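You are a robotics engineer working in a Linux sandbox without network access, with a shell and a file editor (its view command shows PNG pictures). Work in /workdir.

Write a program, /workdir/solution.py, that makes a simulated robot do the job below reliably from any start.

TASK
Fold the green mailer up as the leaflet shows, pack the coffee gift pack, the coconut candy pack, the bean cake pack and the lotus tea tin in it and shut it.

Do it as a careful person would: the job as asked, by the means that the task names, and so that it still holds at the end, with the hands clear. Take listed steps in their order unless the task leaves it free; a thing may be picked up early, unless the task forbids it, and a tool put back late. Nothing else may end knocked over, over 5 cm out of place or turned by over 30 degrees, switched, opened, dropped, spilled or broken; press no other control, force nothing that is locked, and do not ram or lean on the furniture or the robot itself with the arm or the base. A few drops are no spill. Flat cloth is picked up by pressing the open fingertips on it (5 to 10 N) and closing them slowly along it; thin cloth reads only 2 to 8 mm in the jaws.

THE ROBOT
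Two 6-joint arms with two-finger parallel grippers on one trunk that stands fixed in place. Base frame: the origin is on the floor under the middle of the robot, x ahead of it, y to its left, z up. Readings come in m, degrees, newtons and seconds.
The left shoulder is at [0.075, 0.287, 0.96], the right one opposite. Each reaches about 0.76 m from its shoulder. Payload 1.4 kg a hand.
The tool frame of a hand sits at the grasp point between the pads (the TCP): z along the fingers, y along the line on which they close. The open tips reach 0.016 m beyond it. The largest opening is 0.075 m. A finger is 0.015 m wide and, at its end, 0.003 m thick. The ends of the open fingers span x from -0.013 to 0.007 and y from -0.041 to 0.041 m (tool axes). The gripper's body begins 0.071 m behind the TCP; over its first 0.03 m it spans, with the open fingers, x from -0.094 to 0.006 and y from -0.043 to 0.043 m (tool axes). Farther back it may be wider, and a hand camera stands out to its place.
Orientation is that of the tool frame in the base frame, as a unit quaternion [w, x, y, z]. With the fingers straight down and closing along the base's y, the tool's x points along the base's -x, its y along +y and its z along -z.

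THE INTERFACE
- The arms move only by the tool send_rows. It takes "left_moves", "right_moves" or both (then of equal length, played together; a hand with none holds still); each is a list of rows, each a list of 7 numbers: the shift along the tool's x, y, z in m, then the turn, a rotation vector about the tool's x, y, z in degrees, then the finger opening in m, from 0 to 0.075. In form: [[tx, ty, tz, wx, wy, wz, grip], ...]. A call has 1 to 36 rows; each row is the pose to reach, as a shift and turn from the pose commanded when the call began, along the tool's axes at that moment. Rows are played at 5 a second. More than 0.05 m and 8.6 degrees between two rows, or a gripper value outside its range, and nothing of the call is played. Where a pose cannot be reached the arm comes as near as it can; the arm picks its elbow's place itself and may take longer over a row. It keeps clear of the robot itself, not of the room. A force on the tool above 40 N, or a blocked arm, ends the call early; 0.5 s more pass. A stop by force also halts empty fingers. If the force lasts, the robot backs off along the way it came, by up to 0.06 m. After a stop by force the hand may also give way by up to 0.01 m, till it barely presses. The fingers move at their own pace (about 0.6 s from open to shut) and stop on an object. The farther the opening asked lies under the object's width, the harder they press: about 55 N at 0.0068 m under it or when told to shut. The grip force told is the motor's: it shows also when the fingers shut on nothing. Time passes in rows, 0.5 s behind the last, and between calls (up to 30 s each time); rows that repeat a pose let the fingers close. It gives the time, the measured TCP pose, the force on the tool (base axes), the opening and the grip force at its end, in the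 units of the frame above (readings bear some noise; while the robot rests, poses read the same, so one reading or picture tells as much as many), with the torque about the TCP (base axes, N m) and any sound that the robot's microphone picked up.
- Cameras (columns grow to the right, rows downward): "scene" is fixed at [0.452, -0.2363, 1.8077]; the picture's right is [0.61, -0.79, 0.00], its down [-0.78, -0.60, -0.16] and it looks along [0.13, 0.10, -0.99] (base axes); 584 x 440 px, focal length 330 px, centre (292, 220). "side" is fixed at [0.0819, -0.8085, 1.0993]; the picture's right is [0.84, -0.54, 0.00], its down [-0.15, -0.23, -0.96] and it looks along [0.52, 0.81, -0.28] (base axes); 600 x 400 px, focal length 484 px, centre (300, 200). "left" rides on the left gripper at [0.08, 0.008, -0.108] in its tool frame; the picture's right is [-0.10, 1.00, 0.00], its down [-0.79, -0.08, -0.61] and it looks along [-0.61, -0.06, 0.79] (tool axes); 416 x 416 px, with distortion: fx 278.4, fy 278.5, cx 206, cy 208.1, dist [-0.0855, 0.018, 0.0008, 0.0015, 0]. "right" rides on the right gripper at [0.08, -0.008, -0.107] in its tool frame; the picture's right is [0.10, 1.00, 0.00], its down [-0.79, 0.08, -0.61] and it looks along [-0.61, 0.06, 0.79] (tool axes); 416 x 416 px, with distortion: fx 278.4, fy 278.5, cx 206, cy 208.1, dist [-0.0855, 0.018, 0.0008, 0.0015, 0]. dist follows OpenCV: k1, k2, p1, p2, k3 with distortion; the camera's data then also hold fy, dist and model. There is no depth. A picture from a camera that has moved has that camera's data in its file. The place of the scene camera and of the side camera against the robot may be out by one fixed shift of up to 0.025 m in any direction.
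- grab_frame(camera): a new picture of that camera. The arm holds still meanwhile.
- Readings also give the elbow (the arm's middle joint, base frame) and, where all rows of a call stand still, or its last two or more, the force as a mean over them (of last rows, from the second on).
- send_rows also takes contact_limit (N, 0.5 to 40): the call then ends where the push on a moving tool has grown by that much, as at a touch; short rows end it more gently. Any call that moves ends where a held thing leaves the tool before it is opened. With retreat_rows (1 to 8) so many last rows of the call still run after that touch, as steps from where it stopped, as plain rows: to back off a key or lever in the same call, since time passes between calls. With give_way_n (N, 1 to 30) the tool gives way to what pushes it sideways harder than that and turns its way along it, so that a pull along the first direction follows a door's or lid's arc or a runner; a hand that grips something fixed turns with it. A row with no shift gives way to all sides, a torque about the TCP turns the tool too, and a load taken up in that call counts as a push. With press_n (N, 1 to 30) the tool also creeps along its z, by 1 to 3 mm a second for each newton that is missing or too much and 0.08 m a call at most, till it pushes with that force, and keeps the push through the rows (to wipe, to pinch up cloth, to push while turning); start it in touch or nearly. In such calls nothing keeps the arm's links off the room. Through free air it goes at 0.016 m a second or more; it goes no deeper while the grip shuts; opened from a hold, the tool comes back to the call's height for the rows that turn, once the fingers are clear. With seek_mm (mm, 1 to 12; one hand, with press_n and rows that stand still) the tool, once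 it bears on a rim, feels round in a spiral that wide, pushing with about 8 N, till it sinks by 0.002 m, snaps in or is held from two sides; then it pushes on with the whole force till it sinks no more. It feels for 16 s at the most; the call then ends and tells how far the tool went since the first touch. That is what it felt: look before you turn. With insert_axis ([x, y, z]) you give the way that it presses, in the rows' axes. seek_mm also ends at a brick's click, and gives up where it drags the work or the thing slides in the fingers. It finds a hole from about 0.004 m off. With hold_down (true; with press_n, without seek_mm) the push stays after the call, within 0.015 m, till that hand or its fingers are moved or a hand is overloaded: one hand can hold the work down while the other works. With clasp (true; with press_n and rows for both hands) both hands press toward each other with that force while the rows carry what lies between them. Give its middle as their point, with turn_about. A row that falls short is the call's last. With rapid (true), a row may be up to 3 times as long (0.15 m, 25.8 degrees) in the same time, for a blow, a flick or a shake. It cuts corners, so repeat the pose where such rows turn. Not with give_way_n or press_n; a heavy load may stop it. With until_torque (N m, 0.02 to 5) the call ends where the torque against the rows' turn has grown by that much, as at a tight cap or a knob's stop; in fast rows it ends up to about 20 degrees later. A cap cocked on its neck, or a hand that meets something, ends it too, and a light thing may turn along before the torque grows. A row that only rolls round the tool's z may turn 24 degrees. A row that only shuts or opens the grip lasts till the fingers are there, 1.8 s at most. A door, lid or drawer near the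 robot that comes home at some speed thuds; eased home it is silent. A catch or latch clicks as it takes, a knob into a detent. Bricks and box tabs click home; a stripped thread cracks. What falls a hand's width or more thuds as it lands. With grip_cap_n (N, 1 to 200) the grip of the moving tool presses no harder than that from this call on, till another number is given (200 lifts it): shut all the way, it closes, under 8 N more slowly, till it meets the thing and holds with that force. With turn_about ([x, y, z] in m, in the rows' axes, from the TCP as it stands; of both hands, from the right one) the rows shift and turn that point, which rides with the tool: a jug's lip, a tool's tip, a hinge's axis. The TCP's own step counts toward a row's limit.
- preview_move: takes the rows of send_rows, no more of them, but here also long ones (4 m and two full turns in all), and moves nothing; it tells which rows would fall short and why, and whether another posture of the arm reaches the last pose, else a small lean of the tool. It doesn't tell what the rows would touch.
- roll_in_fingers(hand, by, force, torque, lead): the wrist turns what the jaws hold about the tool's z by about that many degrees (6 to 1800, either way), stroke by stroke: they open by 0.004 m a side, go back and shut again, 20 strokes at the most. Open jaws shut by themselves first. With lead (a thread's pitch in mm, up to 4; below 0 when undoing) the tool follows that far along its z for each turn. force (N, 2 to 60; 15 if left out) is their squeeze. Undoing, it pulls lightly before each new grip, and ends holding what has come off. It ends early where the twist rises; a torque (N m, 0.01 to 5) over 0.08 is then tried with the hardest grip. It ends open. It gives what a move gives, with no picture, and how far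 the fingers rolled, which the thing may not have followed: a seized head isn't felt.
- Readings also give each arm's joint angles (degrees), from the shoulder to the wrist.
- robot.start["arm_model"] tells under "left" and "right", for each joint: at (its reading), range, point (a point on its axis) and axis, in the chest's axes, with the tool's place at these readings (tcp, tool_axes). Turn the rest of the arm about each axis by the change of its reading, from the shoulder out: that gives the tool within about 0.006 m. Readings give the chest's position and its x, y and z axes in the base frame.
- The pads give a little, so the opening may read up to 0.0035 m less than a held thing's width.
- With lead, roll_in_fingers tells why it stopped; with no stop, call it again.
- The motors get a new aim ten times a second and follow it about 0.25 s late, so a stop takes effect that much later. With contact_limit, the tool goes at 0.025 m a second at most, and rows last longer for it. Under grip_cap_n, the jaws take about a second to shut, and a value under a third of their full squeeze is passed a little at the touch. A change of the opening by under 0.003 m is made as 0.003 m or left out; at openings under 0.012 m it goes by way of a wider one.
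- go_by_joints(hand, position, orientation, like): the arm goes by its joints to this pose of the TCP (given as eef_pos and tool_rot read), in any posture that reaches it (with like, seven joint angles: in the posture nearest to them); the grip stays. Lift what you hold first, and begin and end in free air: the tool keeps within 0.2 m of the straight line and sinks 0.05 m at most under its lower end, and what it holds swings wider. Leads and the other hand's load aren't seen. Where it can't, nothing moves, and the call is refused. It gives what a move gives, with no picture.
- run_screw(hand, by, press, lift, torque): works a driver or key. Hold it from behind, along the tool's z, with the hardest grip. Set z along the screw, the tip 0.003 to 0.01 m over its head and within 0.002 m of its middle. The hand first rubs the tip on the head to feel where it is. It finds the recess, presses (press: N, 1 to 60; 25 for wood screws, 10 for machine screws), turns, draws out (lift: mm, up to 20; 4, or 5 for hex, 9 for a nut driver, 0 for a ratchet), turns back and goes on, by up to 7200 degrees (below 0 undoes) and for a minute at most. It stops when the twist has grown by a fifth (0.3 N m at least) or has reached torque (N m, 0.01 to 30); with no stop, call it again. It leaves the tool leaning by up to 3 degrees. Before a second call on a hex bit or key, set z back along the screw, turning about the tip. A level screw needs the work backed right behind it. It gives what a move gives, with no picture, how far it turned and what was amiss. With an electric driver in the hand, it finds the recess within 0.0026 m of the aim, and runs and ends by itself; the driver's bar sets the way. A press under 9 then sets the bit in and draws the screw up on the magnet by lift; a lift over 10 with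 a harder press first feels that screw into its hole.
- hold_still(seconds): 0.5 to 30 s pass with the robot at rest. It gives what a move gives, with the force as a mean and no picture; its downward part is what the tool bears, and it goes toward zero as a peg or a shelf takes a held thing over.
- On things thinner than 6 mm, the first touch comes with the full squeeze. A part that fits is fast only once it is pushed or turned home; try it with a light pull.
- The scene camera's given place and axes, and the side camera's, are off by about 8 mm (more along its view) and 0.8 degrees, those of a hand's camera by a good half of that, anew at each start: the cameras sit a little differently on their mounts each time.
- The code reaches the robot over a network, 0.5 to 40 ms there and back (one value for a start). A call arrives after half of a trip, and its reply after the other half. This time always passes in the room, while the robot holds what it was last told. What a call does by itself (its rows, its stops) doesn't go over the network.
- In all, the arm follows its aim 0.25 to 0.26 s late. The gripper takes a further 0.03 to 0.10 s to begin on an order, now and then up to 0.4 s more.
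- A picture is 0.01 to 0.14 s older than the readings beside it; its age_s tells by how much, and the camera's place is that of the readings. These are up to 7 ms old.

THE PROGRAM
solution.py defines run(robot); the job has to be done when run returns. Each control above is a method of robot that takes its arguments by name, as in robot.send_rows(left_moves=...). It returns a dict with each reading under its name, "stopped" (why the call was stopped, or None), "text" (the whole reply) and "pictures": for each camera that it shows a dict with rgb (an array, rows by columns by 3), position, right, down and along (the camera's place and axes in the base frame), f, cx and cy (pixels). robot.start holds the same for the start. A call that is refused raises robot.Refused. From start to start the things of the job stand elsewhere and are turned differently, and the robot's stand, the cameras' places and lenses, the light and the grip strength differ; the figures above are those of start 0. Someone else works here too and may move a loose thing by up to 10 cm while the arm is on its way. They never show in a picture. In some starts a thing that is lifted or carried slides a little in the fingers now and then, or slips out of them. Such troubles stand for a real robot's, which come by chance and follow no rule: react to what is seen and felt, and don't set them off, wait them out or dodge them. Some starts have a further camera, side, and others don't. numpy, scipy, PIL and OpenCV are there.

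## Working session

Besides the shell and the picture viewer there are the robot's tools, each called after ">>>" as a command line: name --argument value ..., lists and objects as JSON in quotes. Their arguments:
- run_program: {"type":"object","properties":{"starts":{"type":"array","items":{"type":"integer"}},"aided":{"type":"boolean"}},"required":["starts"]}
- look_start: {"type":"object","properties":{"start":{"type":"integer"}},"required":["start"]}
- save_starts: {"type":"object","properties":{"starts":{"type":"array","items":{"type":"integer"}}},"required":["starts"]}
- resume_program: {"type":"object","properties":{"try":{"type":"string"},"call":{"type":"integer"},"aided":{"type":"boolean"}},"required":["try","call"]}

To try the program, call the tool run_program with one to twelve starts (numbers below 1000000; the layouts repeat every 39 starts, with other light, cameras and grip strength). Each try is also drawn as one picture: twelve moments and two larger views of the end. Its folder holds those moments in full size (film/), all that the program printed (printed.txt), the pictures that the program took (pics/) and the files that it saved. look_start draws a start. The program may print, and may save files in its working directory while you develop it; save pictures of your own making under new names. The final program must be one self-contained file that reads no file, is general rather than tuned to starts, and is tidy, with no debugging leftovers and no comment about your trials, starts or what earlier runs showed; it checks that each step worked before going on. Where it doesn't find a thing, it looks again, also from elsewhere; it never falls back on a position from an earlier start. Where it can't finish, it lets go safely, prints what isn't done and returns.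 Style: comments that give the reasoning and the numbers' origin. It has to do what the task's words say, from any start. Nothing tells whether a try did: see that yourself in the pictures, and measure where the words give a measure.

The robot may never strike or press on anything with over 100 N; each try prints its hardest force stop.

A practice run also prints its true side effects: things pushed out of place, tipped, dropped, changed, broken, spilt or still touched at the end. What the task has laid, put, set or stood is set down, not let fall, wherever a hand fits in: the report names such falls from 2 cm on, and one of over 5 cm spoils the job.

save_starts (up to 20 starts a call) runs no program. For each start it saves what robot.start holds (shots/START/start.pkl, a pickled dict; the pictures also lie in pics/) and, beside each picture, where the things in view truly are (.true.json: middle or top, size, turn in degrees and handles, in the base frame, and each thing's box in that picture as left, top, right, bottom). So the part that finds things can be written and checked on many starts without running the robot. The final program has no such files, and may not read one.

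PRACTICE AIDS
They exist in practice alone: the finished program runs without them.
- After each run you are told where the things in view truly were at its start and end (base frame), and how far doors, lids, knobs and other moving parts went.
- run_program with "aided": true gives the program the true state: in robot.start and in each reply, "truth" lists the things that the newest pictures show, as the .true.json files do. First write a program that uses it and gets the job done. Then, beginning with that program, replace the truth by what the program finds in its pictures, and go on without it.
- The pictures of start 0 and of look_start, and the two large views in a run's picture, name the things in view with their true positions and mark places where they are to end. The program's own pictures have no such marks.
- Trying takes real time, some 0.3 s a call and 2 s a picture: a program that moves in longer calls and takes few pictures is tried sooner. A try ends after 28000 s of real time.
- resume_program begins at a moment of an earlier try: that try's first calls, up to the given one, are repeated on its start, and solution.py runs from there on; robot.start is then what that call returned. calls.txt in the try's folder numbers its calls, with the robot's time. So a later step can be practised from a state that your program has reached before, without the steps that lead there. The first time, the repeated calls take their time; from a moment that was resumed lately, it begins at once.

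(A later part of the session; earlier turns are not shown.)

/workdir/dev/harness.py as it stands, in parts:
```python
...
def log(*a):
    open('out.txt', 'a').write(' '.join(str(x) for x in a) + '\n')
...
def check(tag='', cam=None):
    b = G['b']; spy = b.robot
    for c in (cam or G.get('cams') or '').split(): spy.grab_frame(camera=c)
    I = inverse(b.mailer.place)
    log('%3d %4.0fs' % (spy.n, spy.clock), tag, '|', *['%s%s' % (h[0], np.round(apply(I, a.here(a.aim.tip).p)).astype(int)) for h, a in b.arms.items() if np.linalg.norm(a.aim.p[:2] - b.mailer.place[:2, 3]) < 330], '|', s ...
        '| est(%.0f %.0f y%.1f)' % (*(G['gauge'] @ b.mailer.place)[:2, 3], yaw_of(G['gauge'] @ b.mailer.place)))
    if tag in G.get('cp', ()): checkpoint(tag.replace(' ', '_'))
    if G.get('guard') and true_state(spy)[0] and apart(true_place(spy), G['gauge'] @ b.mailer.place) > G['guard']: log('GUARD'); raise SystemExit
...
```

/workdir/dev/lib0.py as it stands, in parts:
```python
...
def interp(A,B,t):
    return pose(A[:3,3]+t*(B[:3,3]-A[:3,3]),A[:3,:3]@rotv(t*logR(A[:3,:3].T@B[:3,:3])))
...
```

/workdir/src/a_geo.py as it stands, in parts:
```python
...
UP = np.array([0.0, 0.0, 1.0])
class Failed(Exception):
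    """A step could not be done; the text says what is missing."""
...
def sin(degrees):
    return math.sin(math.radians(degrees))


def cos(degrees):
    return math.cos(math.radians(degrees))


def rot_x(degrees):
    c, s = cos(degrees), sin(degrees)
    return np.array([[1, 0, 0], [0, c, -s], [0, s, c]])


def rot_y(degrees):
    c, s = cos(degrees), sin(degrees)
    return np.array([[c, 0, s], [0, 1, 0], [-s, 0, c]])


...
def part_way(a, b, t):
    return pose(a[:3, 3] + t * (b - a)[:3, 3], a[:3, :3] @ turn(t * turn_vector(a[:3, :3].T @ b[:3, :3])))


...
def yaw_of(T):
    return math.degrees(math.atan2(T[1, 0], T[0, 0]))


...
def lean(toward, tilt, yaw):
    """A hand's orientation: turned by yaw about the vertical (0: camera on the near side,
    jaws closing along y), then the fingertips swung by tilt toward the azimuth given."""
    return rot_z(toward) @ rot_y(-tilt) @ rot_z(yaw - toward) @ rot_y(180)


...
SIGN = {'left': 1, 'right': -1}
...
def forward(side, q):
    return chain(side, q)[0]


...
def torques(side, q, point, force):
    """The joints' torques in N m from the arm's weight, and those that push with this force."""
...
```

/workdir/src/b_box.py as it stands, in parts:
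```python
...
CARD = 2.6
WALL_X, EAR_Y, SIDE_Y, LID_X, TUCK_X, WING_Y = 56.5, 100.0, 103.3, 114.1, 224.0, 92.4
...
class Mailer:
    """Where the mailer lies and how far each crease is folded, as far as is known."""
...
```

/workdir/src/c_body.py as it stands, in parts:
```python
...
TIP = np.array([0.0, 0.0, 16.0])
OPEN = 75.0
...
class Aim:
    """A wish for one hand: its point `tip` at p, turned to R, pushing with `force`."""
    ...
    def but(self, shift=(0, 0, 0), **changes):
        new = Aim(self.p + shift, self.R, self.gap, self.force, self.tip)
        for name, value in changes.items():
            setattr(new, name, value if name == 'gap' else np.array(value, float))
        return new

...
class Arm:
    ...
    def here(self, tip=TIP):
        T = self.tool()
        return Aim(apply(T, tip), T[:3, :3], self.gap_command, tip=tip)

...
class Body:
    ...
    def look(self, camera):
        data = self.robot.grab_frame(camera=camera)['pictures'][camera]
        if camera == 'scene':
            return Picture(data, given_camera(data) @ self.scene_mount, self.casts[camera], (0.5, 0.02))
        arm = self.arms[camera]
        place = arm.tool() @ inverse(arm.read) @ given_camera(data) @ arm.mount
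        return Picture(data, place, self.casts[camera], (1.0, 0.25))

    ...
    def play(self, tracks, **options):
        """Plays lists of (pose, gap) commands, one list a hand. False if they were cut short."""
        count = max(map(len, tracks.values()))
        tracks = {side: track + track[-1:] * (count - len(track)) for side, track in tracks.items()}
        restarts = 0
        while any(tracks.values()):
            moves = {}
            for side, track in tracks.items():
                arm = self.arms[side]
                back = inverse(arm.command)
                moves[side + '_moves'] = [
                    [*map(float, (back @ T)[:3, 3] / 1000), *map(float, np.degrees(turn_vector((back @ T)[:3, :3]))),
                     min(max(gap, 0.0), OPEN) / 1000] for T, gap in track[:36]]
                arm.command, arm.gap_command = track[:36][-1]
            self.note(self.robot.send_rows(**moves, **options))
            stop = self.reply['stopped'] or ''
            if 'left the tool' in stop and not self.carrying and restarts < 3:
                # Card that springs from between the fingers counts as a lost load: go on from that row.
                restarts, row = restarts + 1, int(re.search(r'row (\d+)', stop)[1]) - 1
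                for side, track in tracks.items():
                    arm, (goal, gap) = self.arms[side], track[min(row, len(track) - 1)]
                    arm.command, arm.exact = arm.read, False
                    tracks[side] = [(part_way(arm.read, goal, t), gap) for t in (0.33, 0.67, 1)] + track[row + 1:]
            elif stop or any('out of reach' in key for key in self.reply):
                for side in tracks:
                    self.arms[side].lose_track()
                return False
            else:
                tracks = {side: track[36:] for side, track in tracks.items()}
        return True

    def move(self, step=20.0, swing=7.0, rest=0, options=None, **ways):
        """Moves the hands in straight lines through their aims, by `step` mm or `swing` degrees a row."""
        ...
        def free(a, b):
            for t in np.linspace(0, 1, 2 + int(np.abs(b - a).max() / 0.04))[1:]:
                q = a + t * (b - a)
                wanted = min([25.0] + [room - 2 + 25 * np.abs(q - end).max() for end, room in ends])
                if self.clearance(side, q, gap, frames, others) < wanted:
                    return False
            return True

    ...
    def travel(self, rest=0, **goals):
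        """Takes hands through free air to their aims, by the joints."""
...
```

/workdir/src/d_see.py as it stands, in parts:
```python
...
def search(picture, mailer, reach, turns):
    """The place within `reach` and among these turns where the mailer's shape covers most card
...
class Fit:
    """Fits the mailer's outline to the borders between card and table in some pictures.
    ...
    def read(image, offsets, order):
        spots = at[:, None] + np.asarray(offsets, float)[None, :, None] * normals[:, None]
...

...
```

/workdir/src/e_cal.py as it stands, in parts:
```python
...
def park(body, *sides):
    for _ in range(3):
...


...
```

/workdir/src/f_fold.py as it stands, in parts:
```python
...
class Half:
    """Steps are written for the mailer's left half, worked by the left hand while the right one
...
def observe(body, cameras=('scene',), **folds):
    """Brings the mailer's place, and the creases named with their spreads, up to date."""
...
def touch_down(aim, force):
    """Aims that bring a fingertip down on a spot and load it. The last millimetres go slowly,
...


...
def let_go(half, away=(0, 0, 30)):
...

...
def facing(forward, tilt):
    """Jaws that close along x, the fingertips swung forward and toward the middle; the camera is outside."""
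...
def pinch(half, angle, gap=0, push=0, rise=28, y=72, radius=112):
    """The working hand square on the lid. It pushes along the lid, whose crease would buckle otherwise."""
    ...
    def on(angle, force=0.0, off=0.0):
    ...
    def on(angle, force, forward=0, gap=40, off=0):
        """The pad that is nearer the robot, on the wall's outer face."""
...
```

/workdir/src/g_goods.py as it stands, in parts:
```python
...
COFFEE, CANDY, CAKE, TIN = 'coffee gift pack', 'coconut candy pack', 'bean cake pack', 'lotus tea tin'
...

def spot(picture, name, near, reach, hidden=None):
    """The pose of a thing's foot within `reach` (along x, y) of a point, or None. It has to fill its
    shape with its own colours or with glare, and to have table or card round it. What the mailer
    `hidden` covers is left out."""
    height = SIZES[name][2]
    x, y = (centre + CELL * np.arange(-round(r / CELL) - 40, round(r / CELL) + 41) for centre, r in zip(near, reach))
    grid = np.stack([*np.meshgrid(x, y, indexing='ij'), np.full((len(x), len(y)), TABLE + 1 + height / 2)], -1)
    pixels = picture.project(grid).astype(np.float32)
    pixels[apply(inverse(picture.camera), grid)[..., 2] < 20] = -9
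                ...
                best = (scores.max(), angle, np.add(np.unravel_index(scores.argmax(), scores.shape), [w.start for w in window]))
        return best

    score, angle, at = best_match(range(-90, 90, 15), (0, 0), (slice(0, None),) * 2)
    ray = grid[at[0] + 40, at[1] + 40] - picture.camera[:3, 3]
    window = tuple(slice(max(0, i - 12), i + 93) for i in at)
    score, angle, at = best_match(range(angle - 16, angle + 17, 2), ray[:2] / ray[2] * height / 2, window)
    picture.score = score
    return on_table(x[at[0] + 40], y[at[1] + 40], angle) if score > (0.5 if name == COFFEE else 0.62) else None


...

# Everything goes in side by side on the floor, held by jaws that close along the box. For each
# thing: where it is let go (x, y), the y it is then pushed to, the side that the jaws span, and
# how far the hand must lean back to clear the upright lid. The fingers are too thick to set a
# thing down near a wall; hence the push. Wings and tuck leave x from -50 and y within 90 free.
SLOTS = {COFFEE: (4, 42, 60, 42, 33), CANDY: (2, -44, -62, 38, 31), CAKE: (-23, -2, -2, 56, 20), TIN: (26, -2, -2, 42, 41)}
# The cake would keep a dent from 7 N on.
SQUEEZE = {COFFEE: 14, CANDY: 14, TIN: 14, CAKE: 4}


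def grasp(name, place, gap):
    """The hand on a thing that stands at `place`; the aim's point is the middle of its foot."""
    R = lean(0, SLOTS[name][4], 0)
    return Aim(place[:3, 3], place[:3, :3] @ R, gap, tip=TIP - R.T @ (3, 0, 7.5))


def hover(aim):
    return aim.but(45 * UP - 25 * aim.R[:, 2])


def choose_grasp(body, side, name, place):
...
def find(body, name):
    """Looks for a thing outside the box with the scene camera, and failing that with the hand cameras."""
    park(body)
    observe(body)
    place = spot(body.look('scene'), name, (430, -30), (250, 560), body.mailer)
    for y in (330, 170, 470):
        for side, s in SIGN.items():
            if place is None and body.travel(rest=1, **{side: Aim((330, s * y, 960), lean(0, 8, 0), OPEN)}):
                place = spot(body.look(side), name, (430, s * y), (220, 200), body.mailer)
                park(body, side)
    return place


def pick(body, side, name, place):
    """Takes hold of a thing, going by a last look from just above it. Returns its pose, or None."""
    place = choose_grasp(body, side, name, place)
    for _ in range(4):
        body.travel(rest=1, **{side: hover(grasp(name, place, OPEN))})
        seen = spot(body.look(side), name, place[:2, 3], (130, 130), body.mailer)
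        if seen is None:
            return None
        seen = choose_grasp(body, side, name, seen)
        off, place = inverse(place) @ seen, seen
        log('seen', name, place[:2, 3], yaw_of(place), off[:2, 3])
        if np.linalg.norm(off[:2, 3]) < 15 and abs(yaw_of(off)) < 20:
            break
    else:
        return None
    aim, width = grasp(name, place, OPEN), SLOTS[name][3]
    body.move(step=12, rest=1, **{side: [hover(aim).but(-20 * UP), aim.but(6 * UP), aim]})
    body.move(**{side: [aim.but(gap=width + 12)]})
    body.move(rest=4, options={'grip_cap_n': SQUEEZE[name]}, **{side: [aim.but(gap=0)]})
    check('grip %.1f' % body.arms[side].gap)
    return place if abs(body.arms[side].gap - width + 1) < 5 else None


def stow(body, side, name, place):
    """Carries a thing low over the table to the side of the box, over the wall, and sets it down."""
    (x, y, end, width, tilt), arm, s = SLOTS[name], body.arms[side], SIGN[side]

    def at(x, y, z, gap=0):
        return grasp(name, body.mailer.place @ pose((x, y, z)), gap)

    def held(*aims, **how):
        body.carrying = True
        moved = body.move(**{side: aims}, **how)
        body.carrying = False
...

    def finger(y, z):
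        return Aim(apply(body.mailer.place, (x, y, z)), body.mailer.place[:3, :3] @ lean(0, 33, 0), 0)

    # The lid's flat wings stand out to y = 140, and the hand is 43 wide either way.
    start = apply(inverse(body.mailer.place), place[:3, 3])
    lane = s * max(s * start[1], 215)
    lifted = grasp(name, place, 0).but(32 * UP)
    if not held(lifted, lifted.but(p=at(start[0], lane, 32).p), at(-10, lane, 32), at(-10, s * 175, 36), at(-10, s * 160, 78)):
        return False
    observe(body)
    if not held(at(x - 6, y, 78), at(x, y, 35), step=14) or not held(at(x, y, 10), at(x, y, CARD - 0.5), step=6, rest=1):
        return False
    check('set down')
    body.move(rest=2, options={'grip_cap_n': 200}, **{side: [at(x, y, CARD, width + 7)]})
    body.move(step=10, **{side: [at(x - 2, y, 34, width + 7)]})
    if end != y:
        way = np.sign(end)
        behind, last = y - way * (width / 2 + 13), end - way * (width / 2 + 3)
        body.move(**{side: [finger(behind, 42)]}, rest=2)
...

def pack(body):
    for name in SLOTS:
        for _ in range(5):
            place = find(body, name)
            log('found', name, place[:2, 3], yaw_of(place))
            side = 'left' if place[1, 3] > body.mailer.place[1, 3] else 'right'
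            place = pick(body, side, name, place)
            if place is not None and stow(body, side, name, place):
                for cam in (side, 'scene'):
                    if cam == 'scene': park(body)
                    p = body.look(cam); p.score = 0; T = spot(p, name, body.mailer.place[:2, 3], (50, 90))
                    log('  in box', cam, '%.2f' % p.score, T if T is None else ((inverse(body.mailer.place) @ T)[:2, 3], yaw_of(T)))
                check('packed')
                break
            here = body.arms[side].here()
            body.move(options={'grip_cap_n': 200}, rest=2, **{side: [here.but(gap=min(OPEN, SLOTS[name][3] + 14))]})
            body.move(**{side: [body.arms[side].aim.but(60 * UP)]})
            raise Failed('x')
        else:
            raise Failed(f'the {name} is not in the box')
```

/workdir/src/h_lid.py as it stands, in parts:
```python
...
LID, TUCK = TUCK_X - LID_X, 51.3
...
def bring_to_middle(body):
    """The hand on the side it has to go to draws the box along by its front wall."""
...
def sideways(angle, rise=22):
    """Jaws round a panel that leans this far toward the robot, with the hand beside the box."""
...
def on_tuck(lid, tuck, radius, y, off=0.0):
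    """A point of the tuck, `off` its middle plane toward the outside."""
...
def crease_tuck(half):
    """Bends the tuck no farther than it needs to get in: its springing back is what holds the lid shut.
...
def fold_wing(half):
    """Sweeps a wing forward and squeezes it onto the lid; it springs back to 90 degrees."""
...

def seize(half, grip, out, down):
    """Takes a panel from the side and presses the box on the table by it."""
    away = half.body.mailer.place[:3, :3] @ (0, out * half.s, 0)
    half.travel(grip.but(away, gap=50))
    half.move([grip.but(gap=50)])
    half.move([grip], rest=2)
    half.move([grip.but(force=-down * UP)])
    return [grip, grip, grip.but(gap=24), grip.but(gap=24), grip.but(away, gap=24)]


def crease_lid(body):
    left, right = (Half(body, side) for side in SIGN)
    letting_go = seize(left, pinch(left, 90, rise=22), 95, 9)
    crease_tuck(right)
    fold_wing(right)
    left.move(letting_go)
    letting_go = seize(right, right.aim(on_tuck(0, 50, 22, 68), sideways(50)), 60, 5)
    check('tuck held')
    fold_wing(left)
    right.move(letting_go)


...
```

```bash
cd /workdir && python3 - <<'E'
s=open('src/g_goods.py').read()
s=s.replace("def spot(picture, name, near, reach, hidden=None):","def spot(picture, name, near, reach, hidden=None, partly=False):")
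s=s.replace("if score > (0.5 if name == COFFEE else 0.62) else None","if score > (0.4 if partly else 0.5 if name == COFFEE else 0.62) else None")
a=s.index("# Everything goes in side by side");b=s.index("def hover")
s=s[:a]+'''# Everything goes in side by side on the floor, held by jaws that close along the box. For each
# thing: where it is let go (x, y), the y it is then pushed to, the side that the jaws span, and
# their squeeze. The fingers are too thick to set a thing down near a side wall; hence the push.
# Wings and tuck leave x from -50 and y within 90 free. The cake would keep a dent from 7 N on.
SLOTS = {COFFEE: (5, 42, 61, 42, 14), CANDY: (6, -44, -63, 38, 14), CAKE: (-18, -2, -2, 56, 4), TIN: (30, -2, -2, 42, 14)}


def reaching(x):
    """The hand leans back so far that its body clears the upright lid with the fingertips at x."""
    return lean(0, 31 + 0.42 * x, 0)


def grasp(name, place, gap):
    """The hand on a thing that stands at `place`; the aim's point is the middle of its foot."""
    R = reaching(SLOTS[name][0])
    return Aim(place[:3, 3], place[:3, :3] @ R, gap, tip=TIP - R.T @ (2, 0, 7.5))


'''+s[b:]
s=s.replace("    park(body)\n    observe(body)\n    place = spot(","    place = spot(")
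s=s.replace("SQUEEZE[name]","squeeze").replace("aim, width = grasp(name, place, OPEN), SLOTS[name][3]","aim, (width, squeeze) = grasp(name, place, OPEN), SLOTS[name][3:]")
s=s.replace("(x, y, end, width, tilt)","(x, y, end, width, _)").replace("@ lean(0, 33, 0), 0)","@ reaching(x), 0)")
s=s.replace("at(-10, lane, 32), at(-10, s * 175, 36), at(-10, s * 160, 78))","at(x - 20, lane, 32), at(x - 20, s * 180, 36), at(x - 20, s * 160, 78))")
s=s.replace("held(at(x - 6, y, 78), at(x, y, 35), step=14)","held(at(x - 12, y, 78), at(x - 3, y, 68), at(x, y, 35), step=14)")
a=s.index("def pack(body)")
s=s[:a]+'''def lost(body, side, name):
    """Opens a hand that has missed or lost a thing and draws it back."""
    arm = body.arms[side]
    body.move(options={'grip_cap_n': 200}, rest=2, **{side: [arm.here().but(gap=max(arm.gap, SLOTS[name][3] + 12))]})
    body.move(**{side: [arm.aim.but(70 * UP)]})


def pack(body):
    for name in SLOTS:
        taken = False
        for _ in range(7):
            park(body)
            observe(body)
            if taken and spot(body.look('scene'), name, body.mailer.place[:2, 3], (45, 80), partly=True) is not None:
                break
            place = find(body, name)
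            log('found', name, None if place is None else (place[:2, 3], yaw_of(place)))
            if place is None and taken:     # walls and lid can hide what lies in the box
                break
            if place is not None:
                side = 'left' if place[1, 3] > body.mailer.place[1, 3] else 'right'
                place = pick(body, side, name, place)
                taken = taken or place is not None
                if place is None or not stow(body, side, name, place):
                    lost(body, side, name)
        else:
            raise Failed(f'the {name} is not in the box')
        check('packed')
'''
open('src/g_goods.py','w').write(s)

s=open('src/h_lid.py').read()
a=s.index("def crease_lid");
s=s[:a]+'''def by_tuck(half, lid, tuck, down=0):
    return half.aim(on_tuck(lid, tuck, 22, 68), sideways(min(64, lid + tuck)), 0, -down * UP)


def crease_lid(body):
    left, right = (Half(body, side) for side in SIGN)
    seize(left, pinch(left, 90, rise=22), 95, 9)
    crease_tuck(right)
    fold_wing(right)
    unhand(left, 95)
    seize(right, by_tuck(right, 0, 50), 60, 5)
    check('tuck held')
    fold_wing(left)
    unhand(right, 60)


def on_flap(half, lid, tuck, torque=0.0, lid_torque=0.0, gap=62):
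    """The nearer finger on the tuck, with the force that gives both creases these torques."""
    radius = 38
    across = torque / radius
    along = (lid_torque - across * (radius + LID * cos(tuck))) / (LID * sin(tuck))
    return half.aim(on_tuck(lid, tuck, radius, 10, CARD / 2), facing(26, 35), gap,
                    rot_y(-lid - tuck) @ (-across, 0, along), -1)


def lower_lid(half):
    """Brings the lid half way down with a finger on the tuck. While the tuck is too steep for
    that, the other hand draws it forward."""
    other, folds = Half(half.body, half.holder.side), half.body.mailer.folds
    steep = folds['lid'] + folds['tuck'] < 68
    if steep:
        seize(other, by_tuck(other, folds['lid'], folds['tuck']), 60, 5)
        other.move([by_tuck(other, (folds['lid'] + 25) / 2, 48, 5), by_tuck(other, 25, 45, 4)], step=6, rest=1)
        folds.update(lid=25, tuck=45)
    lid, tuck = folds['lid'], folds['tuck']
    landing = on_flap(half, lid, tuck)
    half.travel(landing.but(30 * UP))
    half.move([landing.but(5 * UP), landing, on_flap(half, lid + 1, tuck + 3, 50, 200)], step=10)
    check('landed')
    if steep:
        unhand(other, 60)
    half.move([on_flap(half, a, max(54, tuck + 6), 60, 200) for a in np.linspace(lid, 46, 4)[1:]], step=8, rest=1)
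    folds.update(lid=46, tuck=54)
    check('handed')


def tuck_in(half):
    """One finger bends the tuck under and the other one closes in on the lid. The tuck has to be
    at 103 degrees when its rim passes the front wall, with the lid at 63."""
    extra = np.zeros(3)
    for lid, tuck, gap in ((50, 65, 62), (53, 78, 62), (54, 90, 62), (54, 98, 62), (54, 100, 41), (56, 104, 41),
                           (59, 106, 41), (62, 106, 41), (66, 105, 41)):
        aim = on_flap(half, lid, tuck, np.interp(tuck, (45, 80), (0, 200)) * (1 if gap > 50 else 0.75), 200, gap)
        for _ in range(3):
            half.move([aim.but(force=aim.force + extra)], step=5, rest=2)
            # The arm gives by about 5 mm a newton, so what it lacks in place it lacks in force.
            error = (aim.p - half.worker.here(aim.tip).p) * (1, 0, 1)
            check('bend %d %d e%s f%s' % (lid, tuck, error[::2], (aim.force + extra)[::2]))
            extra = extra + 0.17 * error
            if np.linalg.norm(error) < 3:
                break

    def on_lid(lid, down):
        return half.aim(on_tuck(lid, 0, -24, 10, CARD / 2), facing(26, 35), 55, -down * UP, 1)

    half.move([on_lid(72, 3), on_lid(80, 3), on_lid(86, 4), on_lid(90, 5), on_lid(90, 7)], step=4, rest=2)
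    check('pressed')
    half.move([on_lid(90, 0), on_lid(80, 0)], step=5)
    half.move([on_lid(80, 0).but((-20, 0, 70))])


def see_lid(body):
    """The lid's and the tuck's angles, by the best of several starting guesses."""
    park(body)
    picture, fits = body.look('scene'), []
    for lid, tuck in ((0, 48), (15, 55), (30, 55), (45, 55), (60, 60), (90, 88)):
        guess = search(picture, Mailer(body.mailer.place, {**body.mailer.folds, 'lid': lid, 'tuck': tuck}), 45, range(-9, 10, 3))
        fits.append(Fit([picture], guess, place=(6, 2), folds={'lid': 6, 'tuck': 8}))
    log('lid fits', [(round(f.mailer.folds['lid']), round(f.mailer.folds['tuck']), f.matched, f.denied) for f in fits])
    body.mailer = max(fits, key=lambda fit: fit.matched - 2 * fit.denied).mailer
    return body.mailer.folds['lid']


def shut_lid(body):
    half, other = (Half(body, side) for side in SIGN)
    for _ in range(4):
        if see_lid(body) > 82:
            return
        check('lid seen')
        bring_to_middle(body)
        lower_lid(half)
        # The other hand stands on the table behind the box, which would slide away otherwise. It is
        # turned by its fingers' taper, so that a finger's back lies flat on the wall.
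        stop = other.aim((WALL_X + 10, -25, 0), facing(6, 38) @ rot_x(17))
        other.travel(stop.but((12, 0, 35)))
        other.move([stop.but((8, 0, 10))] + touch_down(stop, 12))
        check('stop')
        tuck_in(half)
        let_go(half, (10, 0, 40))
        check('off')
    if see_lid(body) <= 82:
        raise Failed('the lid does not stay shut')
'''
a=s.index("def seize");b=s.index("def by_tuck")
s=s[:a]+'''def seize(half, grip, out, down):
    """Takes a panel from the side and presses the box on the table by it."""
    half.travel(grip.but(half.body.mailer.place[:3, 1] * out * half.s, gap=50))
    half.move([grip.but(gap=50)])
    half.move([grip], rest=2)
    half.move([grip.but(force=-down * UP)])


def unhand(half, out):
    grip = half.worker.aim.but(force=(0, 0, 0))
    half.move([grip, grip, grip.but(gap=24), grip.but(gap=24), grip.but(half.body.mailer.place[:3, 1] * out * half.s, gap=24)])


'''+s[b:]
open('src/h_lid.py','w').write(s)

s=open('src/c_body.py').read()
old=s[s.index("                for side, track in tracks.items():\n                    arm, (goal, gap)"):s.index("            elif stop or any(")]
new='''                for side, arm in self.arms.items():
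                    track = tracks.get(side, [(arm.command, arm.gap_command)])
                    goal, gap = track[min(row, len(track) - 1)]
                    arm.command, arm.exact = arm.read, False
                    tracks[side] = [(part_way(arm.read, goal, t), gap) for t in (0.33, 0.67, 1)] + track[row + 1:]
                count = max(map(len, tracks.values()))
                tracks = {side: track + track[-1:] * (count - len(track)) for side, track in tracks.items()}
'''
s=s.replace(old,new)
open('src/c_body.py','w').write(s)
E
grep -n "stopped\|commanded" -r runs/075_start17/calls.txt | head -5; grep -n "left the tool" -r runs/07[35]_start17/*.txt | head -3 | cut -c1-300
```

```text
runs/073_start17/out.txt:20:   !! 331 stopped stopped in row 4 (left hand): the held thing left the tool; the commanded pose is now the measured one
runs/075_start17/out.txt:18:   !! 331 stopped stopped in row 4 (left hand): the held thing left the tool; the commanded pose is now the measured one
```

```bash
cd /workdir; wc -l src/*.py dev/harness.py; cat src/h_lid.py
```

```text
  172 src/a_geo.py
   69 src/b_box.py
  283 src/c_body.py
  181 src/d_see.py
  135 src/e_cal.py
  395 src/f_fold.py
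  232 src/g_goods.py
  198 src/h_lid.py
   97 dev/harness.py
 1762 total


# ---------------------------------------------------------------- shutting

HINGE = np.array([WALL_X, 0, LID_X - WALL_X + CARD / 2])
LID, TUCK = TUCK_X - LID_X, 51.3
# Here both hands reach the lid from their sides.
SHUTTING_PLACE = on_table(385, 0, 0)


def bring_to_middle(body):
    """The hand on the side it has to go to draws the box along by its front wall."""
    for _ in range(3):
        off = inverse(SHUTTING_PLACE) @ body.mailer.place
        if np.abs(off[:2, 3]).max() < 14 and abs(yaw_of(off)) < 5:
            return
        half = Half(body, 'left' if off[1, 3] > 0 else 'right')
        hold_wall(half, 0)
        body.mailer.place = SHUTTING_PLACE
        half.move(hold=[wall_grip(half)], step=12, swing=3, rest=1)
        release_wall(half)
        park(body, half.holder.side)
        observe(body, lid=4)
        check('middle')
    raise Failed('the box does not slide to where it can be shut')


def sideways(angle, rise=22):
    """Jaws round a panel that leans this far toward the robot, with the hand beside the box."""
    return rot_y(-90 - angle) @ rot_z(-rise) @ lean(-90, 90, 0)


def on_tuck(lid, tuck, radius, y, off=0.0):
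    """A point of the tuck, `off` its middle plane toward the outside."""
    return HINGE + (0, y, 0) + rot_y(-lid) @ (LID * UP + rot_y(-tuck) @ (off, 0, radius))


def against(half, aims, **how):
    """The holding hand answers the working hand's sideways push, so the box stays where it is."""
    grip = half.holder.aim
    return half.move(aims, [grip.but(force=(*-aim.force[:2], grip.force[2])) for aim in aims], **how)


# A crease yields at about 1.1 N mm for each mm of its length: 190 for the tuck, 110 for a wing.

def crease_tuck(half):
    """Bends the tuck no farther than it needs to get in: its springing back is what holds the lid shut.
    The hand turns later than the tuck, or the fingers would ride up on its rim."""
    def behind(angle, torque=0.0, out=0):
        return half.aim(on_tuck(0, angle, 40, 48 + out, 5), sideways(np.interp(angle, (20, 100), (-10, 45))), 0,
                        rot_y(-angle) @ (-torque / 36, 0, 0))

    half.travel(behind(-30, out=70))
    half.move([behind(-30)])
    for first, last in ((-20, 20), (30, 60), (70, 100)):
        against(half, [behind(a, np.interp(a, (0, 20, 100), (0, 160, 190))) for a in range(first, last + 1, 10)], step=8, swing=8, rest=1)
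        check('tuck %d' % last)
    against(half, [behind(80, 110), behind(60, 30), behind(40), behind(20)], step=15, swing=15)
    half.move([behind(20, out=70)])
    half.body.mailer.folds['tuck'] = 50
    check('tuck')


def fold_wing(half):
    """Sweeps a wing forward and squeezes it onto the lid; it springs back to 90 degrees."""
    def sweep(angle, torque=0.0, out=0, wider=0):
        """The finger nearer the robot follows the wing; the other one stays behind the lid."""
        along, normal = np.array([-sin(angle), cos(angle), 0]), np.array([-cos(angle), -sin(angle), 0])
        p = (WALL_X, WING_Y + out, 116) + 37 * along - (np.interp(angle, (0, 60), (4.5, 2)) + wider) * normal
        gap = max(0, WALL_X + np.interp(angle, (40, 70, 130, 170), (-24, 10, 6, 1)) - p[0])
        return half.aim(p, sideways(0), gap, torque / 37 * normal, -1)

    half.travel(sweep(-40, out=40))
    half.move([sweep(-40)], step=15)
    check('at wing')
    for first, last in ((-30, 40), (50, 90), (100, 130), (140, 170)):
        against(half, [sweep(a, np.interp(a, (0, 20, 130, 160), (0, 90, 110, 0))) for a in range(first, last + 1, 10)], step=8, rest=1)
        check('wing %d gap %.1f' % (last, half.worker.gap))
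    half.move([sweep(a, wider=3) for a in (150, 130, 110, 90)] + [sweep(90, out=50)], step=15)
    half.body.mailer.folds[half.side + ' wing'] = 90
    check('wing')


def seize(half, grip, out, down):
    """Takes a panel from the side and presses the box on the table by it."""
    half.travel(grip.but(half.body.mailer.place[:3, 1] * out * half.s, gap=50))
    half.move([grip.but(gap=50)])
    half.move([grip], rest=2)
    half.move([grip.but(force=-down * UP)])


def unhand(half, out):
    grip = half.worker.aim.but(force=(0, 0, 0))
    half.move([grip, grip, grip.but(gap=24), grip.but(gap=24), grip.but(half.body.mailer.place[:3, 1] * out * half.s, gap=24)])


def by_tuck(half, lid, tuck, down=0):
    return half.aim(on_tuck(lid, tuck, 22, 68), sideways(min(64, lid + tuck)), 0, -down * UP)


def crease_lid(body):
    left, right = (Half(body, side) for side in SIGN)
    seize(left, pinch(left, 90, rise=22), 95, 9)
    crease_tuck(right)
    fold_wing(right)
    unhand(left, 95)
    seize(right, by_tuck(right, 0, 50), 60, 5)
    check('tuck held')
    fold_wing(left)
    unhand(right, 60)


def on_flap(half, lid, tuck, torque=0.0, lid_torque=0.0, gap=62):
    """The nearer finger on the tuck, with the force that gives both creases these torques."""
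    radius = 38
    across = torque / radius
    along = (lid_torque - across * (radius + LID * cos(tuck))) / (LID * sin(tuck))
    return half.aim(on_tuck(lid, tuck, radius, 10, CARD / 2), facing(26, 35), gap,
                    rot_y(-lid - tuck) @ (-across, 0, along), -1)


def lower_lid(half):
    """Brings the lid half way down with a finger on the tuck. While the tuck is too steep for
    that, the other hand draws it forward."""
    other, folds = Half(half.body, half.holder.side), half.body.mailer.folds
    steep = folds['lid'] + folds['tuck'] < 68
    if steep:
        seize(other, by_tuck(other, folds['lid'], folds['tuck']), 60, 5)
        other.move([by_tuck(other, (folds['lid'] + 25) / 2, 48, 5), by_tuck(other, 25, 45, 4)], step=6, rest=1)
        folds.update(lid=25, tuck=45)
    lid, tuck = folds['lid'], folds['tuck']
    landing = on_flap(half, lid, tuck)
    half.travel(landing.but(30 * UP))
    half.move([landing.but(5 * UP), landing, on_flap(half, lid + 1, tuck + 3, 50, 200)], step=10)
    check('landed')
    if steep:
        unhand(other, 60)
    half.move([on_flap(half, a, max(54, tuck + 6), 60, 200) for a in np.linspace(lid, 46, 4)[1:]], step=8, rest=1)
    folds.update(lid=46, tuck=54)
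    check('handed')


def tuck_in(half):
    """One finger bends the tuck under and the other one closes in on the lid. The tuck has to be
    at 103 degrees when its rim passes the front wall, with the lid at 63."""
    extra = np.zeros(3)
    for lid, tuck, gap in ((50, 65, 62), (53, 78, 62), (54, 90, 62), (54, 98, 62), (54, 100, 41), (56, 104, 41),
                           (59, 106, 41), (62, 106, 41), (66, 105, 41)):
        aim = on_flap(half, lid, tuck, np.interp(tuck, (45, 80), (0, 200)) * (1 if gap > 50 else 0.75), 200, gap)
        for _ in range(3):
            half.move([aim.but(force=aim.force + extra)], step=5, rest=2)
            # The arm gives by about 5 mm a newton, so what it lacks in place it lacks in force.
            error = (aim.p - half.worker.here(aim.tip).p) * (1, 0, 1)
            check('bend %d %d e%s f%s' % (lid, tuck, error[::2], (aim.force + extra)[::2]))
            extra = extra + 0.17 * error
            if np.linalg.norm(error) < 3:
                break

    def on_lid(lid, down):
        return half.aim(on_tuck(lid, 0, -24, 10, CARD / 2), facing(26, 35), 55, -down * UP, 1)

    half.move([on_lid(72, 3), on_lid(80, 3), on_lid(86, 4), on_lid(90, 5), on_lid(90, 7)], step=4, rest=2)
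    check('pressed')
    half.move([on_lid(90, 0), on_lid(80, 0)], step=5)
    half.move([on_lid(80, 0).but((-20, 0, 70))])


def see_lid(body):
    """The lid's and the tuck's angles, by the best of several starting guesses."""
    park(body)
    picture, fits = body.look('scene'), []
    for lid, tuck in ((0, 48), (15, 55), (30, 55), (45, 55), (60, 60), (90, 88)):
        guess = search(picture, Mailer(body.mailer.place, {**body.mailer.folds, 'lid': lid, 'tuck': tuck}), 45, range(-9, 10, 3))
        fits.append(Fit([picture], guess, place=(6, 2), folds={'lid': 6, 'tuck': 8}))
    log('lid fits', [(round(f.mailer.folds['lid']), round(f.mailer.folds['tuck']), f.matched, f.denied) for f in fits])
    body.mailer = max(fits, key=lambda fit: fit.matched - 2 * fit.denied).mailer
    return body.mailer.folds['lid']


def shut_lid(body):
    half, other = (Half(body, side) for side in SIGN)
    for _ in range(4):
        if see_lid(body) > 82:
            return
        check('lid seen')
        bring_to_middle(body)
        lower_lid(half)
        # The other hand stands on the table behind the box, which would slide away otherwise. It is
        # turned by its fingers' taper, so that a finger's back lies flat on the wall.
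        stop = other.aim((WALL_X + 10, -25, 0), facing(6, 38) @ rot_x(17))
        other.travel(stop.but((12, 0, 35)))
        other.move([stop.but((8, 0, 10))] + touch_down(stop, 12))
        check('stop')
        tuck_in(half)
        let_go(half, (10, 0, 40))
        check('off')
    if see_lid(body) <= 82:
        raise Failed('the lid does not stay shut')
```

```bash
cd /workdir; cat dev/harness.py; cat dev/x14.py; cat dev/x13.py; cat dev/build.py
```

```text
# ======== dev harness ========
import pickle, time, builtins, os, traceback, copy
np.set_printoptions(precision=1, suppress=True, linewidth=170)
def log(*a):
    open('out.txt', 'a').write(' '.join(str(x) for x in a) + '\n')
SHORT = {'front wall': 'front', 'back wall': 'back', 'lid': 'lid'}
for _s in SIGN:
    for _a, _b in (('front ear', 'front ear'), ('back ear', 'back ear'), ('outer wall', 'outer'), ('wall top', 'top'), ('inner wall', 'inner'), ('lid wing', 'wing')):
        SHORT[f'{_s} {_a}'] = f'{_s} {_b}'
class Spy:
    """records every call"""
    def __init__(s, robot):
        s.r = robot; s.start = robot.start; s.Refused = robot.Refused; s.n = 0; s.truth = robot.start.get('truth'); s.rec = []; s.t0 = time.time(); s.clock = robot.start['clock']; s.npic = 0
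    def __getattr__(s, name):
        f = getattr(s.r, name)
        def call(**kw):
            r = f(**kw); s.n += 1
            if r.get('truth'): s.truth = r['truth']
            s.clock = r.get('clock', s.clock)
            if name == 'grab_frame': s.npic += 1
            for k, v in r.items():
                if 'out of reach' in k or 'sound' in k or 'hear' in k or (k == 'stopped' and v): log('   !!', s.n, k[:30], str(v)[:200])
            return r
        return call
def true_state(spy):
    out = {}; box = None
    for t in spy.truth or []:
        n = t['name']
        if n == 'green mailer': box = t
        elif 'now' in t: out[SHORT.get(n[13:], n[13:])] = t['now']
    return box, out
def true_place(spy):
    box, _ = true_state(spy)
    return on_table(box['centre'][0] * 1e3, box['centre'][1] * 1e3, box['yaw'] + 90)
def state(spy):
    box, f = true_state(spy)
    s = ' '.join('%s=%.0f' % (''.join(w[0] for w in k.split()) if ' ' in k else k, v) for k, v in f.items() if abs(v) > 0.7)
    if G.get('show goods') and box:
        I = inverse(true_place(spy))
        for t in spy.truth:
            if t['name'] in SIZES:
                p = apply(I, np.array(t['centre']) * 1e3)
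                if abs(p[1]) < 130: s += ' %s(%.0f %.0f %.0f y%.0f t%.0f)' % (t['name'][:4], *p, (t['yaw'] - box['yaw']) % 180 - 90, t['tilt'])
    if box: s += ' box(%.0f %.0f %.0f y%.0f t%.0f)' % (box['centre'][0] * 1e3, box['centre'][1] * 1e3, box['centre'][2] * 1e3 - 721, (box['yaw'] + 270) % 360 - 180, box['tilt'])
    return s
def variant(tag):
    for i in range(99):
        try: os.makedirs(f'/tmp/lock_{tag}_{i}'); return i
        except FileExistsError: pass
def run(robot):
    spy = Spy(robot)
    try: experiment(spy)
    except SystemExit: pass
    except Exception: log(traceback.format_exc()[-900:])
    log('end: calls', spy.n, 'pics', spy.npic, 'clock', spy.clock, 'real %.0f' % (time.time() - spy.t0))
G = {}
def check(tag='', cam=None):
    b = G['b']; spy = b.robot
    for c in (cam or G.get('cams') or '').split(): spy.grab_frame(camera=c)
    I = inverse(b.mailer.place)
    log('%3d %4.0fs' % (spy.n, spy.clock), tag, '|', *['%s%s' % (h[0], np.round(apply(I, a.here(a.aim.tip).p)).astype(int)) for h, a in b.arms.items() if np.linalg.norm(a.aim.p[:2] - b.mailer.place[:2, 3]) < 330], '|', state(spy),
        '| est(%.0f %.0f y%.1f)' % (*(G['gauge'] @ b.mailer.place)[:2, 3], yaw_of(G['gauge'] @ b.mailer.place)))
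    if tag in G.get('cp', ()): checkpoint(tag.replace(' ', '_'))
    if G.get('guard') and true_state(spy)[0] and apart(true_place(spy), G['gauge'] @ b.mailer.place) > G['guard']: log('GUARD'); raise SystemExit
def dump_state(b):
    return dict(arms={h: {k: (v.__dict__ if k == 'aim' else v) for k, v in a.__dict__.items()} for h, a in b.arms.items()}, place=b.mailer.place, folds=b.mailer.folds,
                rest={k: v for k, v in b.__dict__.items() if k not in ('robot', 'arms', 'mailer', 'reply')}, gauge=G.get('gauge'), n=b.robot.n, extra=G.get('extra'))
def load_state(b, S, cal_only=False):
    for h, a in b.arms.items():
        for k, v in S['arms'][h].items():
            if k == 'aim': v = Aim(**v)
            if not cal_only or k in ('seat', 'offsets', 'mount'): setattr(a, k, v)
        if cal_only: a.aim = a.here()
    b.mailer = Mailer(S['place'], S['folds']); b.__dict__.update(S['rest']); G['gauge'] = S['gauge']; G['extra'] = S.get('extra')
    if not cal_only: b.robot.n = S['n']
def checkpoint(name):
    b = G['b']; pickle.dump(dump_state(b), open(f'state_{name}.pkl', 'wb')); log('checkpoint', name, 'call', b.robot.n)
def begin(spy, resume=None):
    b = G['b'] = Body(spy)
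    if resume:
        load_state(b, pickle.load(open(resume, 'rb'))); return b
    key = '/workdir/dev/cal/%.4f_%.4f_%.4f.pkl' % (*spy.start['left_eef_pos'][:2], spy.start['pictures']['scene']['rgb'].mean())
    G['goods'] = [t for t in spy.truth if 'mailer' not in t['name']]
    if os.path.exists(key):
        load_state(b, pickle.load(open(key, 'rb')), True); park(b)
    else:
        B = true_place(spy); calibrate(b); G['gauge'] = pose((B - b.mailer.place)[:3, 3]); pickle.dump(dump_state(b), open(key, 'wb'))
        log('gauge', G['gauge'][:2, 3], '%.1f' % (yaw_of(B) - yaw_of(b.mailer.place)))
    return b
def true_folds(b, names=None):
    b.look('scene'); f = true_state(b.robot)[1]
    b.mailer.folds.update({k: v for k, v in f.items() if k in b.mailer.folds})
def true_mid(spy):
    L=pickle.load(open('/workdir/dev/layouts.pkl','rb'));c=[t for t in spy.start['truth'] if t['name']=='green mailer'][0]['centre']
    l=min(L.values(),key=lambda l:np.hypot(l['green mailer'][0]-c[0]*1e3,l['green mailer'][1]-c[1]*1e3))
    return (l['coffee gift pack'][1]-40+l['coconut candy pack'][1]+33)/2
def experiment(spy):
    b=begin(spy,'/workdir/runs/066_start17/state_sides.pkl')
    b.clicks=0;b.carrying=False
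    G.update({'cams':'scene','show goods':1})
    pack(b);check('all');checkpoint('packed')
    log([(t['name'],t['centre'],t['yaw']) for t in spy.truth if t['name'] in SIZES])
def experiment(spy):
    b=begin(spy,'/workdir/runs/073_start17/state_stop.pkl')
    G.update(cams='scene',cp=('in','off'),guard=25)
    h=Half(b,'left');tuck_in(h)
    let_go(h,(10,0,40));park(b);check('parked','scene side')
    spy.hold_still(seconds=20);check('later')
import sys,glob
src=''.join(open(f).read() for f in sorted(glob.glob('/workdir/src/*.py')))
if len(sys.argv)>1:
    src=src.replace('\ndef run(robot):','\ndef run_final(robot):')
    src+=open('/workdir/dev/harness.py').read()+''.join(open(f'/workdir/dev/{a}.py').read() for a in sys.argv[1:])
compile(src,'solution.py','exec')
open('/workdir/solution.py','w').write(src)
```

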